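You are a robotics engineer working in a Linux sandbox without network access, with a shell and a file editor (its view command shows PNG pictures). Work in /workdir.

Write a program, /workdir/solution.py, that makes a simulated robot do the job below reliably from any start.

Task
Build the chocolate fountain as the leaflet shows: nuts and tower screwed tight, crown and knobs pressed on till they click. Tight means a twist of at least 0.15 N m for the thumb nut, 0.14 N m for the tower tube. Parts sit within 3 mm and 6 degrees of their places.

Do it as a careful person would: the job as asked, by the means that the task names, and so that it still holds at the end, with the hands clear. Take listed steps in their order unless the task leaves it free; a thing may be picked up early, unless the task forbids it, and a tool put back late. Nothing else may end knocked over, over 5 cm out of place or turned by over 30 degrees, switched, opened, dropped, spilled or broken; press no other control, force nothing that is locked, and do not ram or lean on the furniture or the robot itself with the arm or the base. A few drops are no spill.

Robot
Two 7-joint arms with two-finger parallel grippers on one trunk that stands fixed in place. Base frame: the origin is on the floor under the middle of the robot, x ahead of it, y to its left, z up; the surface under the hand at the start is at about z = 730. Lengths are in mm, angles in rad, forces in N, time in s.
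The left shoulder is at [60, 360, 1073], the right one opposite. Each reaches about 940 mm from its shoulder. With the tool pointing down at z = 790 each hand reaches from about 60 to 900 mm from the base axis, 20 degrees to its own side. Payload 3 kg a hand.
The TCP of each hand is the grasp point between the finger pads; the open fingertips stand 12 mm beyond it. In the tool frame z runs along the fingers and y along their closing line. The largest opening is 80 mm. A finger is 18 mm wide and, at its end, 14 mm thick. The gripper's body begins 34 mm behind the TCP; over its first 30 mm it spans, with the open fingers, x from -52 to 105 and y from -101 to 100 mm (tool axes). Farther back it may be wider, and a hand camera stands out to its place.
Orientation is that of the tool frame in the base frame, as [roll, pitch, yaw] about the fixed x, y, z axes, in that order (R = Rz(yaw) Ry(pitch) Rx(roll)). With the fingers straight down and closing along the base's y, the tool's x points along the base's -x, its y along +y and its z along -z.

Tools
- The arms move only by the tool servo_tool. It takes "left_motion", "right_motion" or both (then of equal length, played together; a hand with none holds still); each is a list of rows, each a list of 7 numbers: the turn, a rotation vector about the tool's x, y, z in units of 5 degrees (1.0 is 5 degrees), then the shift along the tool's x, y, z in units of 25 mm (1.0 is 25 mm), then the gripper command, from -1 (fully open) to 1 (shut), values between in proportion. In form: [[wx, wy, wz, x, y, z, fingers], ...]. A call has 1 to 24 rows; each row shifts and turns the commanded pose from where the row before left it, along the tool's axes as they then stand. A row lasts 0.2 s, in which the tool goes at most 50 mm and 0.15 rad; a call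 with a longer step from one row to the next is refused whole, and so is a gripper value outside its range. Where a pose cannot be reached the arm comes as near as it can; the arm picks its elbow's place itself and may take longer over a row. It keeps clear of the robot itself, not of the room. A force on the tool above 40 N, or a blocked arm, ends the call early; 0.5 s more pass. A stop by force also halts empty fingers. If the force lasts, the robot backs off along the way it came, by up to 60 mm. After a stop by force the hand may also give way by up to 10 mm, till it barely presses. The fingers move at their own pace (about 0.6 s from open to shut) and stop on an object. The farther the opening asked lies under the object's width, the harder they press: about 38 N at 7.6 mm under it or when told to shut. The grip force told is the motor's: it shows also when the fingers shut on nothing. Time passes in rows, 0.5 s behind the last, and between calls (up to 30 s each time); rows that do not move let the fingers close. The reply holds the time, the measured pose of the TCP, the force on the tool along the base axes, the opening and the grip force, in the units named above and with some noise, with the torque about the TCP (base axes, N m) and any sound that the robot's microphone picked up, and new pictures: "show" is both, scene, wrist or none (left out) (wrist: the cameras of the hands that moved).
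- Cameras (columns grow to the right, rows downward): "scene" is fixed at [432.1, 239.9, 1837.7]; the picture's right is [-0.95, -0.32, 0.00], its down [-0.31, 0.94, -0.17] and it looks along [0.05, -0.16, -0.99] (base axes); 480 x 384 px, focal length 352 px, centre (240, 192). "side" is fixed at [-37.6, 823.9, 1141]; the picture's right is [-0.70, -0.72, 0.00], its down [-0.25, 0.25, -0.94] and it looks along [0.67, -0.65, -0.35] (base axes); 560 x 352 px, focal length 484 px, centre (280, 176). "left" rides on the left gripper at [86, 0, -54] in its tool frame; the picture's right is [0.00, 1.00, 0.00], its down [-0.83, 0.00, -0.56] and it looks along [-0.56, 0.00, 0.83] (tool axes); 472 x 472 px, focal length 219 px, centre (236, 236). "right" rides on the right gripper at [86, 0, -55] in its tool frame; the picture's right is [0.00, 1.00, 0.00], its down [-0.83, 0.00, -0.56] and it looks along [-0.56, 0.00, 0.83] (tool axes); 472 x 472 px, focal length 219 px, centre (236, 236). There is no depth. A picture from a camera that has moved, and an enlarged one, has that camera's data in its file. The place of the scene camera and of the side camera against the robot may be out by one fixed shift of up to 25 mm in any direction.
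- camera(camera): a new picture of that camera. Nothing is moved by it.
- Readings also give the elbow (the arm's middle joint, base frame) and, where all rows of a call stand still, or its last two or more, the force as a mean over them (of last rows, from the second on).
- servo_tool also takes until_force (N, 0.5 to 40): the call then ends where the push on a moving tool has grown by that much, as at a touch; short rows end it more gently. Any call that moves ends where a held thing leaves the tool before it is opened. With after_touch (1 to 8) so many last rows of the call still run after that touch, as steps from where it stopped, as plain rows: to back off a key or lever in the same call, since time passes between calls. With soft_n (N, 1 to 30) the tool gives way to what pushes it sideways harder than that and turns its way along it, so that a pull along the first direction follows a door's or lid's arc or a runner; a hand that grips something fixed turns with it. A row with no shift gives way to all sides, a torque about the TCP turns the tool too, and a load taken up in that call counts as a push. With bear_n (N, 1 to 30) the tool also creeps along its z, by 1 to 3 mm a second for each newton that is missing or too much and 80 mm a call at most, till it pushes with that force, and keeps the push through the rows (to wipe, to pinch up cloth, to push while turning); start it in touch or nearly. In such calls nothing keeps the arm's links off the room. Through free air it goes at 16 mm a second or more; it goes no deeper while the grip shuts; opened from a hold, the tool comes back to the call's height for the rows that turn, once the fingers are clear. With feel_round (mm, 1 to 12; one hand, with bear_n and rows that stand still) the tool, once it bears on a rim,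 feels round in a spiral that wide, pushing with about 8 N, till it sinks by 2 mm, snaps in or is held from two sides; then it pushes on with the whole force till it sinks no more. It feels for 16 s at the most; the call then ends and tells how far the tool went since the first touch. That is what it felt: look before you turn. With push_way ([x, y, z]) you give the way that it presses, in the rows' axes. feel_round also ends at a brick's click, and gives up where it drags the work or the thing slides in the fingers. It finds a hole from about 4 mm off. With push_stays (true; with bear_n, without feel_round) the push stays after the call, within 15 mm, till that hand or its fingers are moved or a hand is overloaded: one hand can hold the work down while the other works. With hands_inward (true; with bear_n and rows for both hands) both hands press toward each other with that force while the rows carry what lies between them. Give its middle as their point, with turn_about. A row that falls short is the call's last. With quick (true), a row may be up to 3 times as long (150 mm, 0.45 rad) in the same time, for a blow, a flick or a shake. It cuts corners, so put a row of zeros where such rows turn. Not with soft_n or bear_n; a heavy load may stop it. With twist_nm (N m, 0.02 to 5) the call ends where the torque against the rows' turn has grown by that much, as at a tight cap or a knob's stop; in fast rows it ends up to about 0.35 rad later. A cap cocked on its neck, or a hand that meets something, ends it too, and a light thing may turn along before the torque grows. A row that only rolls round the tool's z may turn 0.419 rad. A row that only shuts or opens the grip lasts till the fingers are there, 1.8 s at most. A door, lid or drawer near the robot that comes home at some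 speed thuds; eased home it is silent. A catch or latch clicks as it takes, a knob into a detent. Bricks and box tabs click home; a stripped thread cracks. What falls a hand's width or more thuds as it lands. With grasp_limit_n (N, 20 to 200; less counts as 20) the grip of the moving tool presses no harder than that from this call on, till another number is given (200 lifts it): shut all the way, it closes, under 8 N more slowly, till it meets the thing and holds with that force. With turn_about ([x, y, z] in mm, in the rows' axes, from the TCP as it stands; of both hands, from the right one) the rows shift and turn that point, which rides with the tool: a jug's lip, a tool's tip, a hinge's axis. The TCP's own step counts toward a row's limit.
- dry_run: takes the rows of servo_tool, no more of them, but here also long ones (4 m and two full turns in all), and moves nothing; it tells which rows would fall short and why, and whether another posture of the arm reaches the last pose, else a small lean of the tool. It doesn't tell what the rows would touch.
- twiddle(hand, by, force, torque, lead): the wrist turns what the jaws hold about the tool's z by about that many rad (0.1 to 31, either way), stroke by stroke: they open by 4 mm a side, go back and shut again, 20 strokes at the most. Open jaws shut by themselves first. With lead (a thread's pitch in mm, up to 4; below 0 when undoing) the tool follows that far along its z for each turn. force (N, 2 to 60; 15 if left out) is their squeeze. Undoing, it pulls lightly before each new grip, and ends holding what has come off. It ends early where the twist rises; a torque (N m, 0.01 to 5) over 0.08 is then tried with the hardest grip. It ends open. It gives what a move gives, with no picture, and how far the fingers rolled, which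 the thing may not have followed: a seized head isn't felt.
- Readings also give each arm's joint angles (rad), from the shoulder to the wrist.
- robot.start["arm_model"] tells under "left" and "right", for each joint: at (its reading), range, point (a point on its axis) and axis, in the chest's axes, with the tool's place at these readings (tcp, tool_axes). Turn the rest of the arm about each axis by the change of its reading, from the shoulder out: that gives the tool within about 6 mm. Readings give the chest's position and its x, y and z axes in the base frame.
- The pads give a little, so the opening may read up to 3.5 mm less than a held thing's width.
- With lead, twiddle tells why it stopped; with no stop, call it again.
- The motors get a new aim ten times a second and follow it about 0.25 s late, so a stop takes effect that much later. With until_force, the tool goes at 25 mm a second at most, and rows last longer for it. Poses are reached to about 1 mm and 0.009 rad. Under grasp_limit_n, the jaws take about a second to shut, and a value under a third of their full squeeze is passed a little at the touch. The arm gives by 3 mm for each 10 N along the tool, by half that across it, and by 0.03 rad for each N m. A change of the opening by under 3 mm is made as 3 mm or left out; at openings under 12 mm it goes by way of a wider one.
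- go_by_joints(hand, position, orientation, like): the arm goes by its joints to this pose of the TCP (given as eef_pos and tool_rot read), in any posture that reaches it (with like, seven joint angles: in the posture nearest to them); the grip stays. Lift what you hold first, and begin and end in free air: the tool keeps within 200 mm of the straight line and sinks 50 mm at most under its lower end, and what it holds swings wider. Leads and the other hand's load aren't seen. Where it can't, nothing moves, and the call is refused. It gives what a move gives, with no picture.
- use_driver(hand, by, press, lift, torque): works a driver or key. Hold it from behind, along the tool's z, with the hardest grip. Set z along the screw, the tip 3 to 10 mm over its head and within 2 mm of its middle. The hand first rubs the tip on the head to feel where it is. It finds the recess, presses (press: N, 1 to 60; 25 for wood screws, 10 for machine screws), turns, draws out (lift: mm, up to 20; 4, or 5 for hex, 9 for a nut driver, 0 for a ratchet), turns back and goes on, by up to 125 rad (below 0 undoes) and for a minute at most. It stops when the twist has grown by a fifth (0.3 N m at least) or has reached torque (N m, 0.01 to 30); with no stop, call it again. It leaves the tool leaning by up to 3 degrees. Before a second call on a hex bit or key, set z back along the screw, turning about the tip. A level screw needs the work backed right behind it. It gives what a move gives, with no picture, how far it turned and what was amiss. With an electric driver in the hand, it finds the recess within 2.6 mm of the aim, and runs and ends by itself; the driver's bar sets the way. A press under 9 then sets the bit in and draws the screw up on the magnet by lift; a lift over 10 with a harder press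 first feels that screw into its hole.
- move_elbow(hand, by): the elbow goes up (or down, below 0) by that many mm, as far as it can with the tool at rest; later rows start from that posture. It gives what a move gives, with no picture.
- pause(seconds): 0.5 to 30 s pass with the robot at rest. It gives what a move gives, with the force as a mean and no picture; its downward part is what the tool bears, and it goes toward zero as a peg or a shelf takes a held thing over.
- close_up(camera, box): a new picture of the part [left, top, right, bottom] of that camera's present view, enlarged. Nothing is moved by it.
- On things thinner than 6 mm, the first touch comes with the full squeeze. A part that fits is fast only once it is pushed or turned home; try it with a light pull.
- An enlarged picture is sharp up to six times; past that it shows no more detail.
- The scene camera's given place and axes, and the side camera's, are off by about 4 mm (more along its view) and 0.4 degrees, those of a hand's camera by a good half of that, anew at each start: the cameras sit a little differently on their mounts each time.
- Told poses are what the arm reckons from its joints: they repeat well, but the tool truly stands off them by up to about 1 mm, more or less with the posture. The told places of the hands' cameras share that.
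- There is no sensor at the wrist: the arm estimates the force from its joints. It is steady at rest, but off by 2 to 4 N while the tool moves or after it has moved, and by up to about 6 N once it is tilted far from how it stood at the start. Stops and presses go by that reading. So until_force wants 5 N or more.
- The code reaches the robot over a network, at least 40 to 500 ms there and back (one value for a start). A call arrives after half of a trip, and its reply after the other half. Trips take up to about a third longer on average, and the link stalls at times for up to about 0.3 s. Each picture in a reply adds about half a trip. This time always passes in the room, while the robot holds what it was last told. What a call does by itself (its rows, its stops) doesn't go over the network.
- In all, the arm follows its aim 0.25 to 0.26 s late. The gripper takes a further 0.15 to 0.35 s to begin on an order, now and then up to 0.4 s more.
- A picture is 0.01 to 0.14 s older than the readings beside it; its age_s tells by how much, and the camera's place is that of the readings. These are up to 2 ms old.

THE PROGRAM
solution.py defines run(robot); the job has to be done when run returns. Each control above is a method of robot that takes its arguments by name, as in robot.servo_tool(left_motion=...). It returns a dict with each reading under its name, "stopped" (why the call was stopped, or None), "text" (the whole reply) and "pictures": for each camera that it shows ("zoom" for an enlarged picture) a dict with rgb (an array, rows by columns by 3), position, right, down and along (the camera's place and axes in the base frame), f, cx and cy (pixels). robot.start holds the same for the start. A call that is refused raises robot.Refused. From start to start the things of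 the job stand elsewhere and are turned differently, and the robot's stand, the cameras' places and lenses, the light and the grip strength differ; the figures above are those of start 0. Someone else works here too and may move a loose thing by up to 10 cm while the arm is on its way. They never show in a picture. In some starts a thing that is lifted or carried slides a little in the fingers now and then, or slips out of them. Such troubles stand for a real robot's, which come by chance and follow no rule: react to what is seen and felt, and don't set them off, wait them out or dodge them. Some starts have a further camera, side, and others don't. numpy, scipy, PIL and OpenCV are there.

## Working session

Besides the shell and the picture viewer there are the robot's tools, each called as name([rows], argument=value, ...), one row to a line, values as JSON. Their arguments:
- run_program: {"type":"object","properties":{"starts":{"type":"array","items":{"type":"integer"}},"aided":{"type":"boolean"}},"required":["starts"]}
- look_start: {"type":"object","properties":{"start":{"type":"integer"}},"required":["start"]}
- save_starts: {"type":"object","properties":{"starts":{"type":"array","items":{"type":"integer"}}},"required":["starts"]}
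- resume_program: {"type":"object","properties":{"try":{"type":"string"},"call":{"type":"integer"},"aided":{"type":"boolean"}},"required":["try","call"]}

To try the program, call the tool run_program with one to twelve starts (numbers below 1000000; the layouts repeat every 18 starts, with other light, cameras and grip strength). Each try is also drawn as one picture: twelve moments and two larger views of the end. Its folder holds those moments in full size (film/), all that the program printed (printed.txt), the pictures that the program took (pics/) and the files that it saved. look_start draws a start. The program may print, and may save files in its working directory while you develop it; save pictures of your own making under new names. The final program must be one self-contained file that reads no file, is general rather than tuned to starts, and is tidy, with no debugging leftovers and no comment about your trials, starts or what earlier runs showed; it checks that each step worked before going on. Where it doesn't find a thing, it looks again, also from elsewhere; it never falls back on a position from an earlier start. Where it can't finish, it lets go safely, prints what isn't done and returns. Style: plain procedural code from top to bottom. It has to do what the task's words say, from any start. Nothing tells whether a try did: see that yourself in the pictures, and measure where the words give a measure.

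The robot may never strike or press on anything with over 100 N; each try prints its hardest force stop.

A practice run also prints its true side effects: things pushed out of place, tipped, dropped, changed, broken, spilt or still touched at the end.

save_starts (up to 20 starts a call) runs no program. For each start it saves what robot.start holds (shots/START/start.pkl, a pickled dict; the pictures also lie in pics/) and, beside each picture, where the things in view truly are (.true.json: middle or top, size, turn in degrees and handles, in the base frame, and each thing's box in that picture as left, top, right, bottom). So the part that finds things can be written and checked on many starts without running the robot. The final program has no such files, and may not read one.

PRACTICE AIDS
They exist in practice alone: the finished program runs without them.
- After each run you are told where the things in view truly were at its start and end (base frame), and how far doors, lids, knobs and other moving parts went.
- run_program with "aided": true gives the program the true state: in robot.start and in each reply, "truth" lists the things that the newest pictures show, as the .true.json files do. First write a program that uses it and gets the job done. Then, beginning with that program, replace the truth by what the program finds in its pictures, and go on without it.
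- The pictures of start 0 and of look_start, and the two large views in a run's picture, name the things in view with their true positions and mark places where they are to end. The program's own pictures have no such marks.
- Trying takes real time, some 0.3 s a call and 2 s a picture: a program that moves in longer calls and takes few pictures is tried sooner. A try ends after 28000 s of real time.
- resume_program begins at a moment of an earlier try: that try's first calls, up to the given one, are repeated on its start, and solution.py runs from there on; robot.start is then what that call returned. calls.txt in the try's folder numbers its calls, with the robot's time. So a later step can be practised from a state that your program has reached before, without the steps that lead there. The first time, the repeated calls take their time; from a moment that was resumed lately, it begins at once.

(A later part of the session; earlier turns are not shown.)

resume_program(try="040_start204", call=58)

```text
start 204: the program ran to its end; ended at 216 s after 72 calls; force stops 0; side effects: fountain seal is still touched; picture: runs/041_start204/film.png
truly, at the start (base frame, mm): fountain base middle [587.0, -34.0, 767.0], turned -94.0 degrees; fountain basin middle [476.0, 163.0, 746.0], turned -91.0 degrees; shaft seal middle [442.0, 29.0, 734.0], turned -180.0 degrees; tower foot middle [668.0, 176.0, 741.0], turned -169.0 degrees; auger middle [686.0, -266.0, 814.0], turned -103.0 degrees; large tier middle [617.0, 331.0, 743.0], turned -88.0 degrees; spacer sleeve middle [432.0, 334.0, 737.0], turned -176.0 degrees; medium tier middle [772.0, -396.0, 742.0], turned -109.0 degrees; spacer sleeve middle [517.0, 311.0, 737.0], turned 92.0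 degrees; small tier middle [442.0, -307.0, 741.0], turned -102.0 degrees; thumb nut middle [365.0, -340.0, 745.0], turned 20.0 degrees; thumb nut middle [370.0, 38.0, 745.0], turned -73.0 degrees; thumb nut middle [421.0, -47.0, 745.0], turned 127.0 degrees; tower tube middle [542.0, -290.0, 750.0], turned -79.0 degrees; crown middle [396.0, -127.0, 745.0], turned -46.0 degrees; heat knob middle [522.0, -202.0, 739.0], turned 171.0 degrees
truly, at the end (base frame, mm): fountain base middle [587.0, -34.0, 767.0], turned -94.0 degrees; fountain basin middle [618.0, -38.0, 796.0], turned -94.0 degrees; shaft seal middle [441.0, 29.0, 734.0], turned -173.0 degrees; tower foot middle [668.0, 176.0, 741.0], turned -169.0 degrees; auger middle [686.0, -266.0, 814.0], turned -103.0 degrees; large tier middle [617.0, 331.0, 743.0], turned -88.0 degrees; spacer sleeve middle [432.0, 334.0, 737.0], turned -176.0 degrees; medium tier middle [772.0, -396.0, 742.0], turned -109.0 degrees; spacer sleeve middle [517.0, 311.0, 737.0], turned 92.0 degrees; small tier middle [442.0, -307.0, 741.0], turned -102.0 degrees; thumb nut middle [365.0, -340.0, 745.0], turned 20.0 degrees; thumb nut middle [370.0, 38.0, 745.0], turned -73.0 degrees; thumb nut middle [421.0, -47.0, 745.0], turned 127.0 degrees; tower tube middle [542.0, -290.0, 750.0], turned -79.0 degrees; crown middle [396.0, -127.0, 745.0], turned -46.0 degrees; heat knob middle [522.0, -202.0, 739.0], turned 171.0 degrees
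38x1->37.8:0.1  23x1->18.9:13.5!  23x3->22.9:0.2  23.5x1->23.9:3.0  23.5x3->23.9:2.9  22.5x3->18.9:14.5!  
38x1->37.8:0.2  23x1->18.9:13.7!  23x3->23.6:3.1  23.5x1->23.6:2.0  23.5x3->23.6:2.8  22.5x3->22.0:0.1!  
38x1->37.8:0.0  23x1->23.2:3.9  23x3->23.2:3.8  
38x1->38.1:0.1  23x1->23.2:3.3  23x3->23.2:3.1  
38x1->38.4:0.1  23x1->18.9:13.8!  23x3->19.5:14.0  23.5x1->23.9:3.0  23.5x3->23.9:2.8  22.5x3->18.9:14.0!  
38x1->38.1:0.1  23x1->18.9:14.5!  23x3->23.2:0.2  23.5x1->24.2:2.3  23.5x3->24.2:2.4  22.5x3->18.9:14.2!  
29x1->28.8:0.0  23x1->22.9:4.0!  23x3->22.9:4.8  
29x1->28.8:0.2  23x1->19.8:15.2!  23x3->23.6:3.6  
29x1->28.8:0.1  23x1->23.9:3.1  23x3->23.9:3.4  
29x1->28.8:0.0  23x1->18.9:13.3!  23x3->23.2:0.0  
29x1->29.4:0.1  23x1->18.9:13.5!  23x3->23.6:2.8  
38x1->37.8:0.0  23x6->23.9:2.8  23x3->23.9:2.1  
38x1->37.8:0.2  23x6->23.2:3.7!  23x3->23.2:3.7  
38x1->38.1:0.0  23x6->23.2:3.7  23x3->23.2:3.1  
38x1->38.4:0.1  23x6->18.9:14.1!  23x3->23.6:3.4  
38x1->37.8:0.0  23x6->23.9:3.1  23x3->23.9:3.1  
38x1->37.8:0.1  0x1->17.4:23.6  23x1->19.2:14.2  23x3->21.4:2.4  
38x1->38.1:0.1  0x1->17.4:24.2  23x1->22.9:0.0  23x3->22.6:0.0  
38x1->37.8:0.1  0x1->16.7:24.2  23x1->23.6:1.9  23x3->23.6:2.5
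```

```bash
cd /workdir; ls; wc -l src/*; cat src/00_head* src/10_motion*
```

```text
build.py
dev_tail.py
e1.py
e10.py
e10m.py
e11.py
e12.py
e13.py
e14.py
e2.py
e3.py
e4.py
e5.py
e6.py
e7.py
e8.py
e9.py
ed.py
exp_common.py
fn.sh
lg.sh
lib0.py
m1.py
m1.txt
m2.py
m2.txt
m3.py
meas.py
mk.sh
mock.py
mos.py
mount0.pkl
mount1.pkl
off.py
p1.py
p10.py
p11.py
p2.py
p3.py
p4.py
p5.py
p6.py
p7.py
p8.py
p9.py
pics
runs
sh.sh
shots
solution.py
src
src_ctx4
src_ctx5
src_ctx6
start0
t1.py
t10.py
t11.py
t12.py
t13.py
t2.py
t20.py
t21.py
t22.py
t23.py
t24.py
t25.py
t3.py
t30.py
t31.py
t32.py
t33.py
t34.py
t4.py
t5.py
t6.py
t7.py
t8.py
t9.py
tw.py
v
white.json
  135 src/00_head.py
  119 src/10_motion.py
  205 src/20_vision.py
  154 src/30_find.py
  194 src/35_room.py
  291 src/40_survey.py
  362 src/50_handle.py
  298 src/60_build.py
 1758 total
"""Build the chocolate fountain as its leaflet shows. Lengths are in mm, in the robot's base frame."""
import functools
import itertools

import cv2
import numpy as np
from scipy.optimize import least_squares
from scipy.spatial.transform import Rotation

HANDS = ("left", "right")
UP = np.array([0.0, 0.0, 1.0])
DOWNWARD = np.diag([-1.0, 1.0, -1.0])
TABLE = 730.0
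SHOULDER = {"left": np.array([60.0, 360.0, 1073.0]), "right": np.array([60.0, -360.0, 1073.0])}
WRIST_MIDDLE = {"left": -0.785, "right": 0.785}
WRIST_RANGE = 2.86
ARM = 713.0

AUGER_PITCH = 18.3
STUD_CIRCLE = 44.0
BASIN_FLOOR = 53.0
PINS = np.array([[-114.0, 32.0, 0.0], [-114.0, -32.0, 0.0]])
STUDS = STUD_CIRCLE * np.array([[1.0, 0.0, 0.0], [-0.5, 0.866, 0.0], [-0.5, -0.866, 0.0]])

# Each part, standing, from its bottom: rings (radius, z) that show from above, drums (radius, low, high) that
# make up its body, a circle on which to read its colour, and the range of that colour against the table's
# (red to green, green to blue, brightness). It is gripped at a height, where it has a width. Holes lie on the
# studs' circle; a part with bores (radius, z) is known by its drums and those.
METAL, DARK = ((-0.45, -0.62, -0.4), (-0.1, -0.18, 1.3)), ((-0.45, -0.62, -1.6), (-0.1, -0.18, -0.15))
RED, RUST = ((0.2, -0.65, -2.0), (1.5, -0.14, 1.0)), ((0.2, -0.2, -1.5), (0.9, 0.25, 0.5))
WHITE = ((-0.45, -0.62, 0.2), (-0.1, -0.18, 1.6))
PARTS = {
    "base": dict(rings=[(70, 50)], drums=[(80, 0, 50)], spot=(58, 50), colour=RED),
    "base with basin": dict(rings=[(88, 82), (85, 82)], drums=[(88, 0, 82)], spot=(86.5, 82), colour=METAL),
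    "basin": dict(rings=[(88, 32), (85, 32), (68, 3), (8.1, 3)], drums=[(88, 0, 32)], spot=(55, 3), colour=METAL,
                  holes=[(3.45, 3)], grip=(25, 3)),
    "seal": dict(rings=[(13.1, 9), (8.6, 9)], drums=[(13.1, 0, 9)], spot=(10.8, 9), colour=RUST, grip=(13, 26),
                 shut=23, bores=[(8.6, 9)]),
    "foot": dict(rings=[(21.5, 23), (19.1, 23)], drums=[(53, 0, 4), (21.5, 4, 23)], spot=(20.3, 23), colour=METAL,
                 holes=[(3.15, 4), (9, 4)], grip=(20, 43), under=dict(rings=[(21.5, 0)], holes=[(3.15, 0), (9, 0)])),
    "thumb nut": dict(rings=[(12.5, 29)], drums=[(7.5, 0, 17), (12.5, 17, 29)], spot=(7, 30), colour=DARK,
                      grip=(31, 25), bores=[]),
    "tube": dict(rings=[(16.2, 124.5), (15.1, 124.5)], grip=(111, 35), bores=[(14.3, 0), (15.1, 124.5)],
                 drums=[(16.2, 0, 2), (17.5, 2, 38), (21.5, 38, 42), (17.5, 42, 120), (16.2, 120, 124.5)]),
    "auger": dict(rings=[(5.4, 143)], drums=[(13.3, 0, 118), (6.6, 118, 141.5)], grip=(140, 13)),
    "large tier": dict(rings=[(21.5, 27), (17.9, 27), (60, 2)], drums=[(60, 0, 5), (45, 5, 12), (21.5, 12, 27)],
                       spot=(42, 9), colour=METAL, grip=(29, 43)),
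    "medium tier": dict(rings=[(21.5, 25), (17.9, 25), (49, 2)], drums=[(49, 0, 5), (38, 5, 12), (21.5, 12, 25)],
                        spot=(35, 9), colour=METAL, grip=(27, 43)),
    "small tier": dict(rings=[(21.5, 23), (17.9, 23), (38, 2), (33, 8.6)], drums=[(38, 0, 10), (21.5, 10, 23)],
                       spot=(27, 11), colour=METAL, grip=(25, 43)),
    "sleeve": dict(rings=[(21.5, 14), (19.1, 14)], drums=[(21.5, 0, 14)], spot=(20.3, 14), colour=DARK, grip=(15, 43),
                   bores=[(19.1, 14)]),
    "crown": dict(rings=[(26, 30), (22.9, 30), (14, 18)], drums=[(21.5, 0, 18), (26, 18, 30)], spot=(24.5, 30),
                  colour=METAL, grip=(28, 52)),
    "red knob": dict(rings=[(12.4, 17)], drums=[(12.4, 0, 17)], spot=(7, 18), colour=RED, grip=(18, 25), bores=[]),
    "white knob": dict(rings=[(12.4, 17)], drums=[(12.4, 0, 17)], spot=(7, 18), colour=WHITE, grip=(18, 25), bores=[]),
}

# The leaflet's steps: the part, its place on the base, and the height at which it first meets what is there.
# The knobs go on the pins of their colour.
STEPS = [("basin", 50 * UP, 75), ("seal", 53 * UP, 75), ("foot", 53 * UP, 75),
         *(("thumb nut", stud + 57 * UP, 70) for stud in STUDS), ("tube", 62 * UP, 76), ("auger", 62 * UP, 187),
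         ("large tier", 91.3 * UP, 207), ("sleeve", 118.3 * UP, 207), ("medium tier", 121.3 * UP, 207),
         ("sleeve", 146.3 * UP, 207), ("small tier", 151.4 * UP, 207), ("crown", 177 * UP, 207),
         ("red knob", 24 * UP, 35), ("white knob", 24 * UP, 35)]
# Tilts at which a part that has fallen may come to rest.
RESTS = {"thumb nut": (1.285, np.pi / 2, np.pi), "tube": (1.62,), "auger": (np.pi / 2,), "crown": (1.42, np.pi),
         "red knob": (np.pi / 2, np.pi), "white knob": (np.pi / 2, np.pi), "foot": (np.pi,)}
LONG = ("tube", "auger")
CLICKING = ("crown", "red knob", "white knob")
THREADS = {"thumb nut": (0.8, 5.0), "tube": (2.8, 8.0)}     # pitch and length
TIGHT = 0.33    # N m: enough over the leaflet's twists to cover the error of the arm's reading

NOW = {}        # the robot and its latest readings
JAWS = {}       # the opening last asked of each hand
LENS = {}       # how each hand's camera is told to sit on the tool
MOUNT = {}      # how far it was measured to be off that
HELD = {}       # what each hand holds, and where in the tool's frame
THINGS = []     # the loose parts on the table
CLUTTER = []    # everything else there, as posts (x, y, radius, top)
MISTAKEN = []   # sightings that a closer look has ruled out
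FAILED = []     # grips that went wrong
FALLEN = set()  # kinds of parts of which one may have fallen
FOUNTAIN = {"on": []}   # where the base stands and what is on it


class Trouble(Exception):
    """A step did not go as it should."""


def other_than(hand):
    return HANDS[1 - HANDS.index(hand)]


def turn(vector):
    return Rotation.from_rotvec(vector).as_matrix()


def spin(angle):
    return turn(UP * angle)


def turn_of(matrix):
    return Rotation.from_matrix(matrix).as_rotvec()


def heading(angle):
    return np.array([np.cos(angle), np.sin(angle), 0.0])


def bearing(vector):
    return np.arctan2(vector[1], vector[0])


def wrapped(angle, period=2 * np.pi):
    return (angle + period / 2) % period - period / 2


def apart(a, b):
    return np.hypot(a[0] - b[0], a[1] - b[1])


def lean_of(direction):
    """The shortest turn that takes the vertical to this direction."""
    pivot = np.cross(UP, direction)
    sine = np.linalg.norm(pivot)
    return pivot * np.arctan2(sine, direction[2]) / max(sine, 1e-9)


def facing(yaw, lean=(0.0, 0.0, 0.0)):
    """Tool axes: fingers down, turned by yaw, then leaned."""
    return turn(lean) @ spin(yaw) @ DOWNWARD


# ---------------------------------------------------------------- moving

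def call(control, **arguments):
    reply = getattr(NOW["robot"], control)(**arguments)
    NOW.update(reply)
    NOW["sounds"] += " ".join(line for line in reply["text"].splitlines() if line.startswith("heard"))
    return reply


def pose(hand):
    return np.array(NOW[hand + "_eef_pos"], float), Rotation.from_euler("xyz", NOW[hand + "_tool_rot"]).as_matrix()


def wrist_roll(hand):
    """How far the last joint stands from the middle of its range, counted as a yaw."""
    return np.sign(SHOULDER[hand][1]) * NOW[hand + "_joint angles"][6] - WRIST_MIDDLE[hand]


def lean_and_yaw(hand, at, axes, roll=0.0):
    """The inverse of facing(), with the yaw counted the way that the wrist can turn: nearest to this roll."""
    lean = lean_of(-axes[:, 2])
    near = bearing(at - 207 * axes[:, 2] - SHOULDER[hand]) + WRIST_MIDDLE[hand] + roll
    return lean, near + wrapped(bearing((turn(-lean) @ axes @ DOWNWARD)[:, 0]) - near)


def plumb(hand):
    """The tool's present axes with the lean taken out."""
    return facing(lean_and_yaw(hand, *pose(hand))[1])


def rows_through(hand, poses, step=45.0, angle=0.14):
    at, axes = pose(hand)
    rows = []
    for to, to_axes in poses:
        swing = turn_of(axes.T @ to_axes)
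        count = int(np.ceil(max(np.linalg.norm(to - at) / step, np.linalg.norm(swing) / angle, 0.5)))
        for _ in range(count):
            shift = (to - at) @ axes / count
            rows.append([*np.degrees(swing / count) / 5, *shift / 25, 1 - JAWS[hand] / 40])
            axes = axes @ turn(swing / count)
        at = to
    return rows


def still(hand, count):
    return [[0.0] * 6 + [1 - JAWS[hand] / 40] for _ in range(count)]


def play(hand, rows, **options):
    for first in range(0, len(rows), 24):
        reply = call("servo_tool", **{hand + "_motion": rows[first:first + 24]}, **options)
        if reply["stopped"]:
            break
    return reply


def glide(hand, at, axes=None, step=45.0, **options):
    return play(hand, rows_through(hand, [(at, pose(hand)[1] if axes is None else axes)], step), **options)


def settle(hand, at, axes, within=0.45):
    """Go straight to a pose near by and correct what the arm misses it by."""
    for attempt in range(4):
        now, now_axes = pose(hand)
        askew = attempt < 2 and np.linalg.norm(turn_of(now_axes.T @ axes)) > 0.012
        if apart(at, now) < within + 0.1 * attempt and abs(at[2] - now[2]) < 1.0 and not askew:
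            break
        goal = now + (at - now) * (0.6 if attempt else 1), axes if askew else now_axes
        play(hand, rows_through(hand, [goal], 12.0) + still(hand, 2))
        check_free(hand)


def check_free(hand):
    if np.linalg.norm(NOW[hand + "_ft_force"]) > 13:
        raise Trouble(f"the {hand} hand has met something")


def feel_toward(hand, at, force, step, slack):
    """Go straight to a place, or till the hand meets something twice at one spot. Returns how far it still is."""
    for _ in range(4):
        before = pose(hand)[0]
        stopped = glide(hand, at, step=step, until_force=force)["stopped"]
        now = pose(hand)[0]
        if not stopped or np.linalg.norm(at - now) < slack or np.linalg.norm(now - before) < 1.5:
            break
    return np.linalg.norm(at - now)


def set_jaws(hand, opening, **options):
    JAWS[hand] = float(np.clip(opening, 0, 80))
    return play(hand, still(hand, 1), **options)


def wrist_of(hand, at, axes):
    """The middle of the wrist, as seen from the shoulder."""
    flange = at - 207 * axes[:, 2] - SHOULDER[hand]
    across = flange - axes[:, 2] * (flange @ axes[:, 2])
    return flange - 88 * across / np.linalg.norm(across)


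def drawn_in(hand, at, axes):
    """The pose, moved toward the shoulder if the arm is too short for it."""
    wrist = wrist_of(hand, at, axes)
    return at - wrist * (1, 1, 0) * max(1 - np.sqrt(max(ARM ** 2 - wrist[2] ** 2, 0)) / np.hypot(*wrist[:2]), 0), axes


def route(hand, start, goal, height, stride=1.0):
    """Poses from the start up to the height, and across while turning till they are over the goal."""
    (lean, yaw), (to_lean, to_yaw) = lean_and_yaw(hand, *start, wrist_roll(hand)), lean_and_yaw(hand, *goal)
    first, last = (np.append(at[:2], max(at[2], height)) for at, _ in (start, goal))
    swing = np.hypot(to_yaw - yaw, np.linalg.norm(to_lean - lean))
    count = int(np.ceil(max(np.linalg.norm(last - first) / 42, swing / 0.135, 1) / stride))
    poses = [(first, start[1])] if first[2] > start[0][2] + 1 else []
    for share in np.arange(1, count + 1) / count:
        axes = facing(yaw + share * (to_yaw - yaw), lean + share * (to_lean - lean))
        poses.append((first + share * (last - first), axes))
    return [drawn_in(hand, *each) for each in poses]
```

```bash
cd /workdir; cat src/50_handle*
```

```text
# ---------------------------------------------------------------- taking parts and putting them down

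def calibrate(hand):
    """Measure how the hand's camera really sits, from four views of one hub."""
    make_way_for(hand)
    plans, posts = [], all_posts()
    stations = ((0, 0, 0, 170), (-1.45, 0, 0, 55), (0, 70, 45, 55), (1.45, 0, 0, 55))
    for thing in THINGS:
        if thing["kind"].endswith(("tier", "foot", "sleeve", "crown")):
            top = thing["at"] + UP * height_of(thing["kind"])
            middle = bearing(top - SHOULDER[hand]) + 0.5 * WRIST_MIDDLE[hand]
            for extra in (0, 30, 60):
                poses = [(top - facing(middle + yaw) @ (side, across, up + extra), facing(middle + yaw))
                         for yaw, side, across, up in stations]
                if all(in_reach(hand, *each) and clearance(hand, *each, 80, posts) > 15 for each in poses):
                    cost = 3 * extra + abs(apart(top, SHOULDER[hand]) - 550) + 200 * (thing["kind"] == "sleeve")
                    plans.append((cost + 300 * sum(apart(top, at) < 20 for _, at, _ in FAILED), thing, top, poses))
    if not plans:
        raise Trouble(f"the {hand} camera has nothing to be measured on")
    _, thing, top, poses = min(plans, key=lambda plan: plan[0])
    hub, views = outline([(radius, 0) for radius, _ in PARTS[thing["kind"]]["rings"][:2]]), []
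    for each in poses:
        travel(hand, *each)
        camera = look(hand, hub[0] + top, 14)
        seen, _, share = locate(camera, hub, top, np.eye(3), (12, 12, 6, 0, 0, 0))
        views.append((camera, seen))
        if share < 0.5 or solve_mount(hand, views, top[2]) > 3.5:
            MOUNT[hand] = np.zeros(6)
            FAILED.append((thing["kind"], top, np.eye(3)))
            raise Trouble(f"the {hand} camera could not be measured")
        top = np.append(seen[:2], top[2])


def tip_depth(lean):
    """How far under the TCP the fingertips reach when the tool leans so about their closing line."""
    return 12 * np.cos(lean) + 9 * abs(np.sin(lean))


def grasps(thing):
    """Ways to grip a part: the tool's place and axes, what speaks against them, and if they serve for fitting it."""
    kind, at, axes = thing["kind"], thing["at"], thing["axes"]
    height = PARTS[kind]["grip"][0]
    yaws, leans = np.radians(np.arange(0, 360, 15)), (0.0, -0.3, 0.3, -0.55, 0.55, -0.78, 0.78, -1.0, 1.0)
    if kind == "basin":
        for yaw, side in itertools.product(yaws, (-1, 1)):
            out, tilt = side * facing(yaw)[:, 1], turn(lean_of(axes[:, 2]))
            yield at + tilt @ (84.1 * out + height * UP), tilt @ facing(yaw, 0.3 * np.cross(UP, out)), 0.0, True
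    elif is_upright(axes):
        for yaw, lean, higher in itertools.product(yaws, leans, (0, 4) if kind.endswith(("knob", "nut")) else (0,)):
            lift = tip_depth(lean) - 12 + higher
            tool = facing(yaw, lean_of(axes[:, 2])) @ turn((0, lean, 0))
            yield at + axes[:, 2] * (height + lift), tool, 25 * abs(lean) + 1.5 * higher, not higher and abs(lean) < 0.4
    elif kind in LONG:
        rolls = ((0, 0), (0, 6), (-0.17, 3), (0.17, 3), (-0.12, 6), (0.12, 6), (-0.33, 6), (0.33, 6))
        for z, way, lean, (roll, higher) in itertools.product((58, 22, 76, 94, 104, 114, 10), (1, -1), leans, rolls):
            along = axes[:, 2] * way
            across = np.cross(UP, along) / np.hypot(*along[:2])
            tool = np.column_stack([-along, across, np.cross(across, along)]) @ turn((roll, 0, 0))
            cost = 25 * abs(lean) + 25 * abs(roll) + higher + abs(z - 58) / 15
            fits = z in (22, 58) and (way, lean) == (1, 0)
            yield at + axes[:, 2] * z - higher * tool[:, 2], tool @ turn((0, lean, 0)), cost, fits
    elif is_lying(axes):
        head, floor = at + axes[:, 2] * (height_of(kind) - 6), rims_at(thing)[:, 2].min()
        for way, lean, higher in itertools.product((0, np.pi), (0.9, 0.78, 0.0, 0.3, -0.3, 0.55), (0, 4)):
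            there = np.append(head[:2], max(head[2], floor + tip_depth(lean) + 1.5) + higher)
            cost = 20 - 20 * lean + 3 * way if lean > 0.7 else 50 + 25 * abs(lean)
            yield there, facing(bearing(axes[:, 2]) + way) @ turn((0, lean, 0)), cost + 2 * higher, False
    elif kind == "foot":
        for arm, way in itertools.product(STUDS @ axes.T / STUD_CIRCLE, (0, np.pi)):
            yield at + 6 * arm - 6 * UP, facing(bearing(arm) + way), 0.0, True
    else:
        for yaw, lean in itertools.product(yaws, leans[:5]):
            yield at + UP * (tip_depth(lean) - 12), facing(yaw) @ turn((0, lean, 0)), 25 * abs(lean), lean == 0


def opening_for(kind):
    return PARTS[kind]["grip"][1] + (19 if kind == "basin" else 12)


def grip_on(thing, at, axes):
    """A part's pose in the frame of a tool that stands so."""
    return {"kind": thing["kind"], "at": (thing["at"] - at) @ axes, "axes": axes.T @ thing["axes"]}


def tool_for(held, at, axes):
    """The tool's pose that gives a held part this pose."""
    tool = axes @ held["axes"].T
    return at - tool @ held["at"], tool


def held_pose(hand):
    at, axes = pose(hand)
    return at + axes @ HELD[hand]["at"], axes @ HELD[hand]["axes"]


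def strain(hand, at, axes):
    """How much turning and stretching a pose asks of the arm."""
    yaw = lean_and_yaw(hand, at, axes)[1]
    middle = bearing(at - SHOULDER[hand]) + WRIST_MIDDLE[hand]
    stretch = max(np.linalg.norm(wrist_of(hand, at, axes)) - 660, 0) / 25
    return 0.4 * (yaw - middle) ** 2 + 0.8 * abs(yaw - lean_and_yaw(hand, *pose(hand))[1]) + stretch


def open_grasps(thing, hands, posts):
    """The grips of a part that are in reach and clear, each with its hand and the room round it."""
    inside = in_basin(thing)
    for (at, axes, cost, fits), hand in itertools.product(grasps(thing), hands):
        if in_reach(hand, at, axes) and in_reach(hand, at + 45 * UP, axes) and (axes[2, 2] < -0.85 or not inside):
            room = clearance(hand, at, axes, opening_for(thing["kind"]), posts)
            if room > -2:
                yield hand, at, axes, cost, fits and not inside, room


def choose_grasp(thing, hands, suits):
    """The best hand and pose for gripping a part, and whether suits() accepts that grip; if not, it is a makeshift."""
    options = []
    for hand, at, axes, cost, fits, room in open_grasps(thing, hands, all_posts(thing)):
        failed = sum(kind == thing["kind"] and np.linalg.norm(at - there) < 20 and np.trace(axes.T @ turned) > 2.8
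                     for kind, there, turned in FAILED)
        merit = min(room, 14) + 4 * min(room, 5) - cost - strain(hand, at, axes) - 12 * failed
        options.append((merit, hand, at, axes, fits))
    options.sort(key=lambda option: -option[0])
    for direct in (True, False):
        for merit, hand, at, axes, fits in options:
            if not direct or fits and merit > options[0][0] - 18 and suits(hand, grip_on(thing, at, axes)):
                make_way_for(hand)
                if arm_follows(hand, [(at + 45 * UP, axes), (at, axes)]):
                    return hand, at, axes, direct
    MISTAKEN.append((thing["kind"], thing["at"]))
    raise Trouble(f"no hand can get at the {thing['kind']}")


def inspect(hand, thing, axes):
    """Look at a loose part from close above, and note where exactly it is and how it rests."""
    kind, inside = thing["kind"], in_basin(thing)
    long_way = kind in LONG and is_lying(thing["axes"])
    JAWS[hand] = 80.0
    if not is_upright(thing["axes"]) and kind not in LONG:
        axes = facing(lean_and_yaw(hand, thing["at"], axes)[1])
    go_to_see(hand, rims_at(thing), axes, 35 + min(radius_of(kind) + 50 * long_way, 70))
    for reach in (14.0, 2.0):
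        shape = shape_of(kind, eye_of(hand), thing["at"], thing["axes"])
        camera = look(hand, placed(shape, thing["at"], thing["axes"])[0], reach + 4)
        rise = 0.3 + reach / 2 * (long_way or inside)
        if kind in FALLEN and kind not in LONG and reach > 2 and not inside:
            at, axes, share = find_fallen(camera, kind, np.append(middle_of(thing)[:2], TABLE), reach, rise)
        else:
            at, axes, share = find_part(camera, kind, thing["at"], thing["axes"], reach, rise)
        if share < (0.3 if kind in LONG else 0.45):
            MISTAKEN.append((kind, thing["at"]))
            FALLEN.add(kind)
            raise Trouble(f"the {kind} is not where it was seen")
        thing.update(at=at, axes=axes)


def gripping(hand):
    return NOW[hand + "_opening"] > 0.8 and NOW[hand + "_grip_force"] > 0.7


def check_grip(hand):
    if not gripping(hand):
        raise Trouble(f"the {HELD[hand]['kind']} has slipped out of the fingers")


def grip(hand, thing, at, axes):
    """Feel the way to the pose in which the fingers take a part, and shut them on it."""
    kind = thing["kind"]
    if feel_toward(hand, at, 9, 6.0, 2.5) > 3:
        raise Trouble(f"the fingers met something on their way to the {kind}")
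    settle(hand, at, axes, 0.7)
    set_jaws(hand, PARTS[kind].get("shut", 0))
    widths = [PARTS[kind]["grip"][1]]
    if not is_upright(thing["axes"]):
        widths += [2 * radius for radius, _, _ in PARTS[kind]["drums"]]
    if not gripping(hand) or not any(-4.5 < NOW[hand + "_opening"] - width < 3 for width in widths):
        set_jaws(hand, opening_for(kind))
        raise Trouble(f"the {kind} is not properly between the fingers")
    HELD[hand] = grip_on(thing, *pose(hand))
    HELD[hand]["at"][1] = grip_on(thing, at, axes)["at"][1]


def pick_up(hand, thing, at, axes):
    kind = thing["kind"]
    above = np.append(at[:2], rims_at(thing)[:, 2].max() + 24)
    JAWS[hand] = opening_for(kind)
    travel(hand, above, axes)
    settle(hand, above, axes, 1.2)
    FAILED.append((kind, at, axes))
    grip(hand, thing, at, axes)
    THINGS[:] = [other for other in THINGS if other is not thing]
    if glide(hand, at + UP * (45 if kind == "auger" else 40), step=15.0)["stopped"]:
        raise Trouble(f"the {kind} could not be lifted")
    check_grip(hand)
    FAILED.pop()


def check_hold(hand):
    """Look at the held part, and note it if it has slid or turned in the fingers."""
    check_grip(hand)
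    kind, (tool, tool_axes), (at, axes) = HELD[hand]["kind"], pose(hand), held_pose(hand)
    eye = eye_of(hand)
    camera = look(hand, placed(shape_of(kind, eye, at, axes), at, axes)[0], 10)
    across = tool_axes[:, 1] @ axes
    squash = np.outer(across, across) * (1 - NOW[hand + "_opening"] / PARTS[kind]["grip"][1]) * ("shut" in PARTS[kind])
    tight, wide = (1.5, 0.8, 0.6, 0.02, 0.04, 0.03), (7, 2, 7, 0.1, 0.2, 0.2)
    guesses = [(0, tight, 0.0), (0, wide, 0.08)] + [(tilt, wide, 0.15) for tilt in (-0.35, 0.35, -0.7, 0.7)]
    best = 0.3
    for tilt, reach, doubt in guesses:
        if tilt and best > 0.5:
            break
        swing = turn(tilt * tool_axes[:, 1])
        guess = tool + swing @ (at - tool), swing @ axes
        shape = placed(shape_of(kind, eye, *guess), 0, np.eye(3) - squash)
        there, turned, share = locate(camera, shape, *guess, reach, tool_axes, tool)
        if share - doubt > best:
            best = share - doubt
            HELD[hand] = grip_on({"kind": kind, "at": there, "axes": turned}, tool, tool_axes)


def let_go(hand, rise):
    set_jaws(hand, NOW[hand + "_opening"] + 11)
    HELD.pop(hand, None)
    if rise:
        glide(hand, pose(hand)[0] + UP * rise, step=20.0)


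def lower(hand, height, force=7.0, step=2.0, slack=5.0):
    """Lower the held part to this height, or till it meets something. Returns how far short of the height it is."""
    return feel_toward(hand, pose(hand)[0] + UP * (height - held_pose(hand)[0][2]), force, step, slack)


def best_rest(held):
    """The turn in which to put a held part down: upright if its grip allows, else on its head, else on its side."""
    kind, axis = held["kind"], held["axes"][:, 2]
    slant, slack = np.arctan2(-axis[0], -axis[2]), 0.1 if kind in ("thumb nut", *LONG) else 0.35
    options = []
    for tilt, side in itertools.product((0.0, *RESTS.get(kind, ())), (1, -1)):
        due = wrapped(side * tilt - slant)
        lean = np.clip(due, -0.58, 1.02)
        options.append((max(abs(due - lean), slack), round(np.sin(tilt), 2), lean))
    lean = min(options)[2]
    tilted, axes = turn((0, slant + lean, 0)), facing(0) @ turn((0, lean, 0)) @ held["axes"]
    return tilted @ turn(-lean_of(axes[:, 2] @ tilted)) @ tilted.T @ axes


def set_down(hand):
    """Put the held part on a free place on the table where both hands can get at it."""
    held, posts, options = HELD[hand], np.vstack([all_posts(), all_posts(later=len(STEPS))]), []
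    kind, level = held["kind"], best_rest(held)
    size = max(radius_of(kind), height_of(kind) / 2)
    for x, y in itertools.product(range(420, 760, 20), range(-260, 420, 20)):
        spot = np.array([x, y, TABLE])
        room = (np.hypot(posts[:, 0] - x, posts[:, 1] - y) - posts[:, 2]).min() - size
        far = max(apart(spot, SHOULDER[each]) for each in HANDS)
        options.append((min(room, 45) - max(far - 740, 0) / 2 - apart(spot, pose(hand)[0]) / 60, spot))
    for _, spot in sorted(options, key=lambda option: -option[0])[:60]:
        things = [resting(kind, spin(yaw) @ level, spot) for yaw in np.radians(np.arange(0, 360, 15))]
        for thing in sorted(things, key=lambda thing: strain(hand, *tool_for(held, thing["at"], thing["axes"]))):
            at, axes = tool_for(held, thing["at"], thing["axes"])
            short = max(TABLE + 1.5 - (gripper_points(NOW[hand + "_opening"])[0] @ axes.T + at)[:, 2].min(), 0)
            if (not in_reach(hand, at, axes)
                    or clearance(hand, at + (short + 5) * UP, axes, opening_for(kind), posts, load_of(hand)) < 6):
                continue
            retaken = not is_lying(level) or any(
                (fits if kind in LONG else cost < 20) and in_reach(each, there, turned)
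                and clearance(each, there + 5 * UP, turned, opening_for(kind), posts) > 6
                for there, turned, cost, fits in grasps(thing) for each in HANDS)
            if retaken and arm_follows(hand, [(at + 40 * UP, axes), (at, axes)]):
                travel(hand, at + (short + 10) * UP, axes)
                check_grip(hand)
                lower(hand, thing["at"][2] + (short or -3))
                let_go(hand, 45.0)
                FOUNTAIN.pop("left at", None)
                THINGS.append(dict(thing, score=1.0))
                return THINGS[-1]
    raise Trouble(f"there is no free place for the {kind}")


def take(thing, suits):
    """Look at a part and pick it up. Returns the hand, and whether the grip is one that suits()."""
    hand, at, axes, _ = choose_grasp(thing, HANDS, suits)
    inspect(hand, thing, axes)
    hand, at, axes, direct = choose_grasp(thing, [hand], suits)
    pick_up(hand, thing, at, axes)
    return hand, direct


def fetch(kind, suits):
    """Pick up a part in a grip that suits(); if there is none where it is, move it first. Returns the hand."""
    things = [thing for thing in THINGS if thing["kind"] == kind]
    if not things:
        raise Trouble(f"the {kind} was not found")
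    thing = max(things, key=lambda each: (in_basin(each), 100 * best_room(each) - apart(each["at"], (400, 0))))
    for _ in range(6):
        hand, direct = take(thing, suits)
        if direct:
            return hand
        if in_basin(thing):
            check_hold(hand)
        thing = set_down(hand)
    raise Trouble(f"the {kind} could not be taken in a useful grip")


def best_room(thing, *without, later=0):
    """How much room, up to 8 mm, there is to grip a part now or so many steps later."""
    best = -2.0
    for *_, room in open_grasps(thing, HANDS, all_posts(thing, *without, later=later)):
        best = max(best, room)
        if best > 8:
            return 8.0
    return best


def move_cornered_parts():
    """Move parts into the open that could hardly be got at once the fountain has grown, or what blocks them."""
    turns = {kind: later for later, (kind, _, _) in enumerate(steps_left())}
    for thing in list(THINGS):
        later = turns[thing["kind"]]
        then = best_room(thing, later=later)
        if then < 7 and best_room(thing) > then + 0.5:
            set_down(take(thing, lambda hand, held: False)[0])
        elif then < 2:
            near = [other for other in THINGS if other is not thing and apart(middle_of(other), middle_of(thing)) < 130]
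            for other in near:
                if min(best_room(thing, other, later=later), best_room(other)) > 4:
                    set_down(take(other, lambda hand, held: False)[0])
                    break


def pass_over(giver):
    """Let the other hand take by its top a part that is held by its middle or its bottom. Returns that hand."""
    taker, kind, posts = other_than(giver), HELD[giver]["kind"], all_posts()
    side, end_on = np.sign(SHOULDER[taker][1]), is_upright(HELD[giver]["axes"])
    lean = side * np.array([np.pi / (2 if end_on else 4), 0, 0])
    giving, taking = facing(side * np.pi / 2, lean), facing(0 if end_on else -side * np.pi / 2, -lean)
    for height in np.arange(170.0, 400.0, 10.0):
        end = np.array([480.0, 0.0, TABLE + height])
        there = end - giving @ (HELD[giver]["at"] + HELD[giver]["axes"][:, 2] * height_of(kind))
        rooms = clearance(giver, there, giving, 50, posts, load_of(giver)), clearance(taker, end, taking, 80, posts)
        if min(rooms) > 30:
            break
    travel(giver, there, giving)
    check_hold(giver)
    at, axes = held_pose(giver)
    JAWS[taker] = opening_for(kind) + 12
    travel(taker, at + axes[:, 2] * (height_of(kind) + 30), taking)
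    shape = shape_of(kind, eye_of(taker), at, axes)
    camera = look(taker, placed(shape, at, axes)[0], 8)
    at, axes, share = locate(camera, shape, at, axes, (5, 5, 2, 0.05, 0.05, 0.05), axes)
    if share < 0.3:
        raise Trouble(f"the {kind} was not seen in the other hand")
    taking = taking @ turn(lean_of(-axes[:, 2] @ taking))
    end = at + axes[:, 2] * PARTS[kind]["grip"][0]
    settle(taker, end + axes[:, 2] * 30, taking, 1.0)
    grip(taker, {"kind": kind, "at": at, "axes": axes}, end, taking)
    set_jaws(giver, NOW[giver + "_opening"] + 24)
    del HELD[giver]
    glide(giver, pose(giver)[0] - 70 * giving[:, 2], step=25.0)
    park(giver)
    return taker
```

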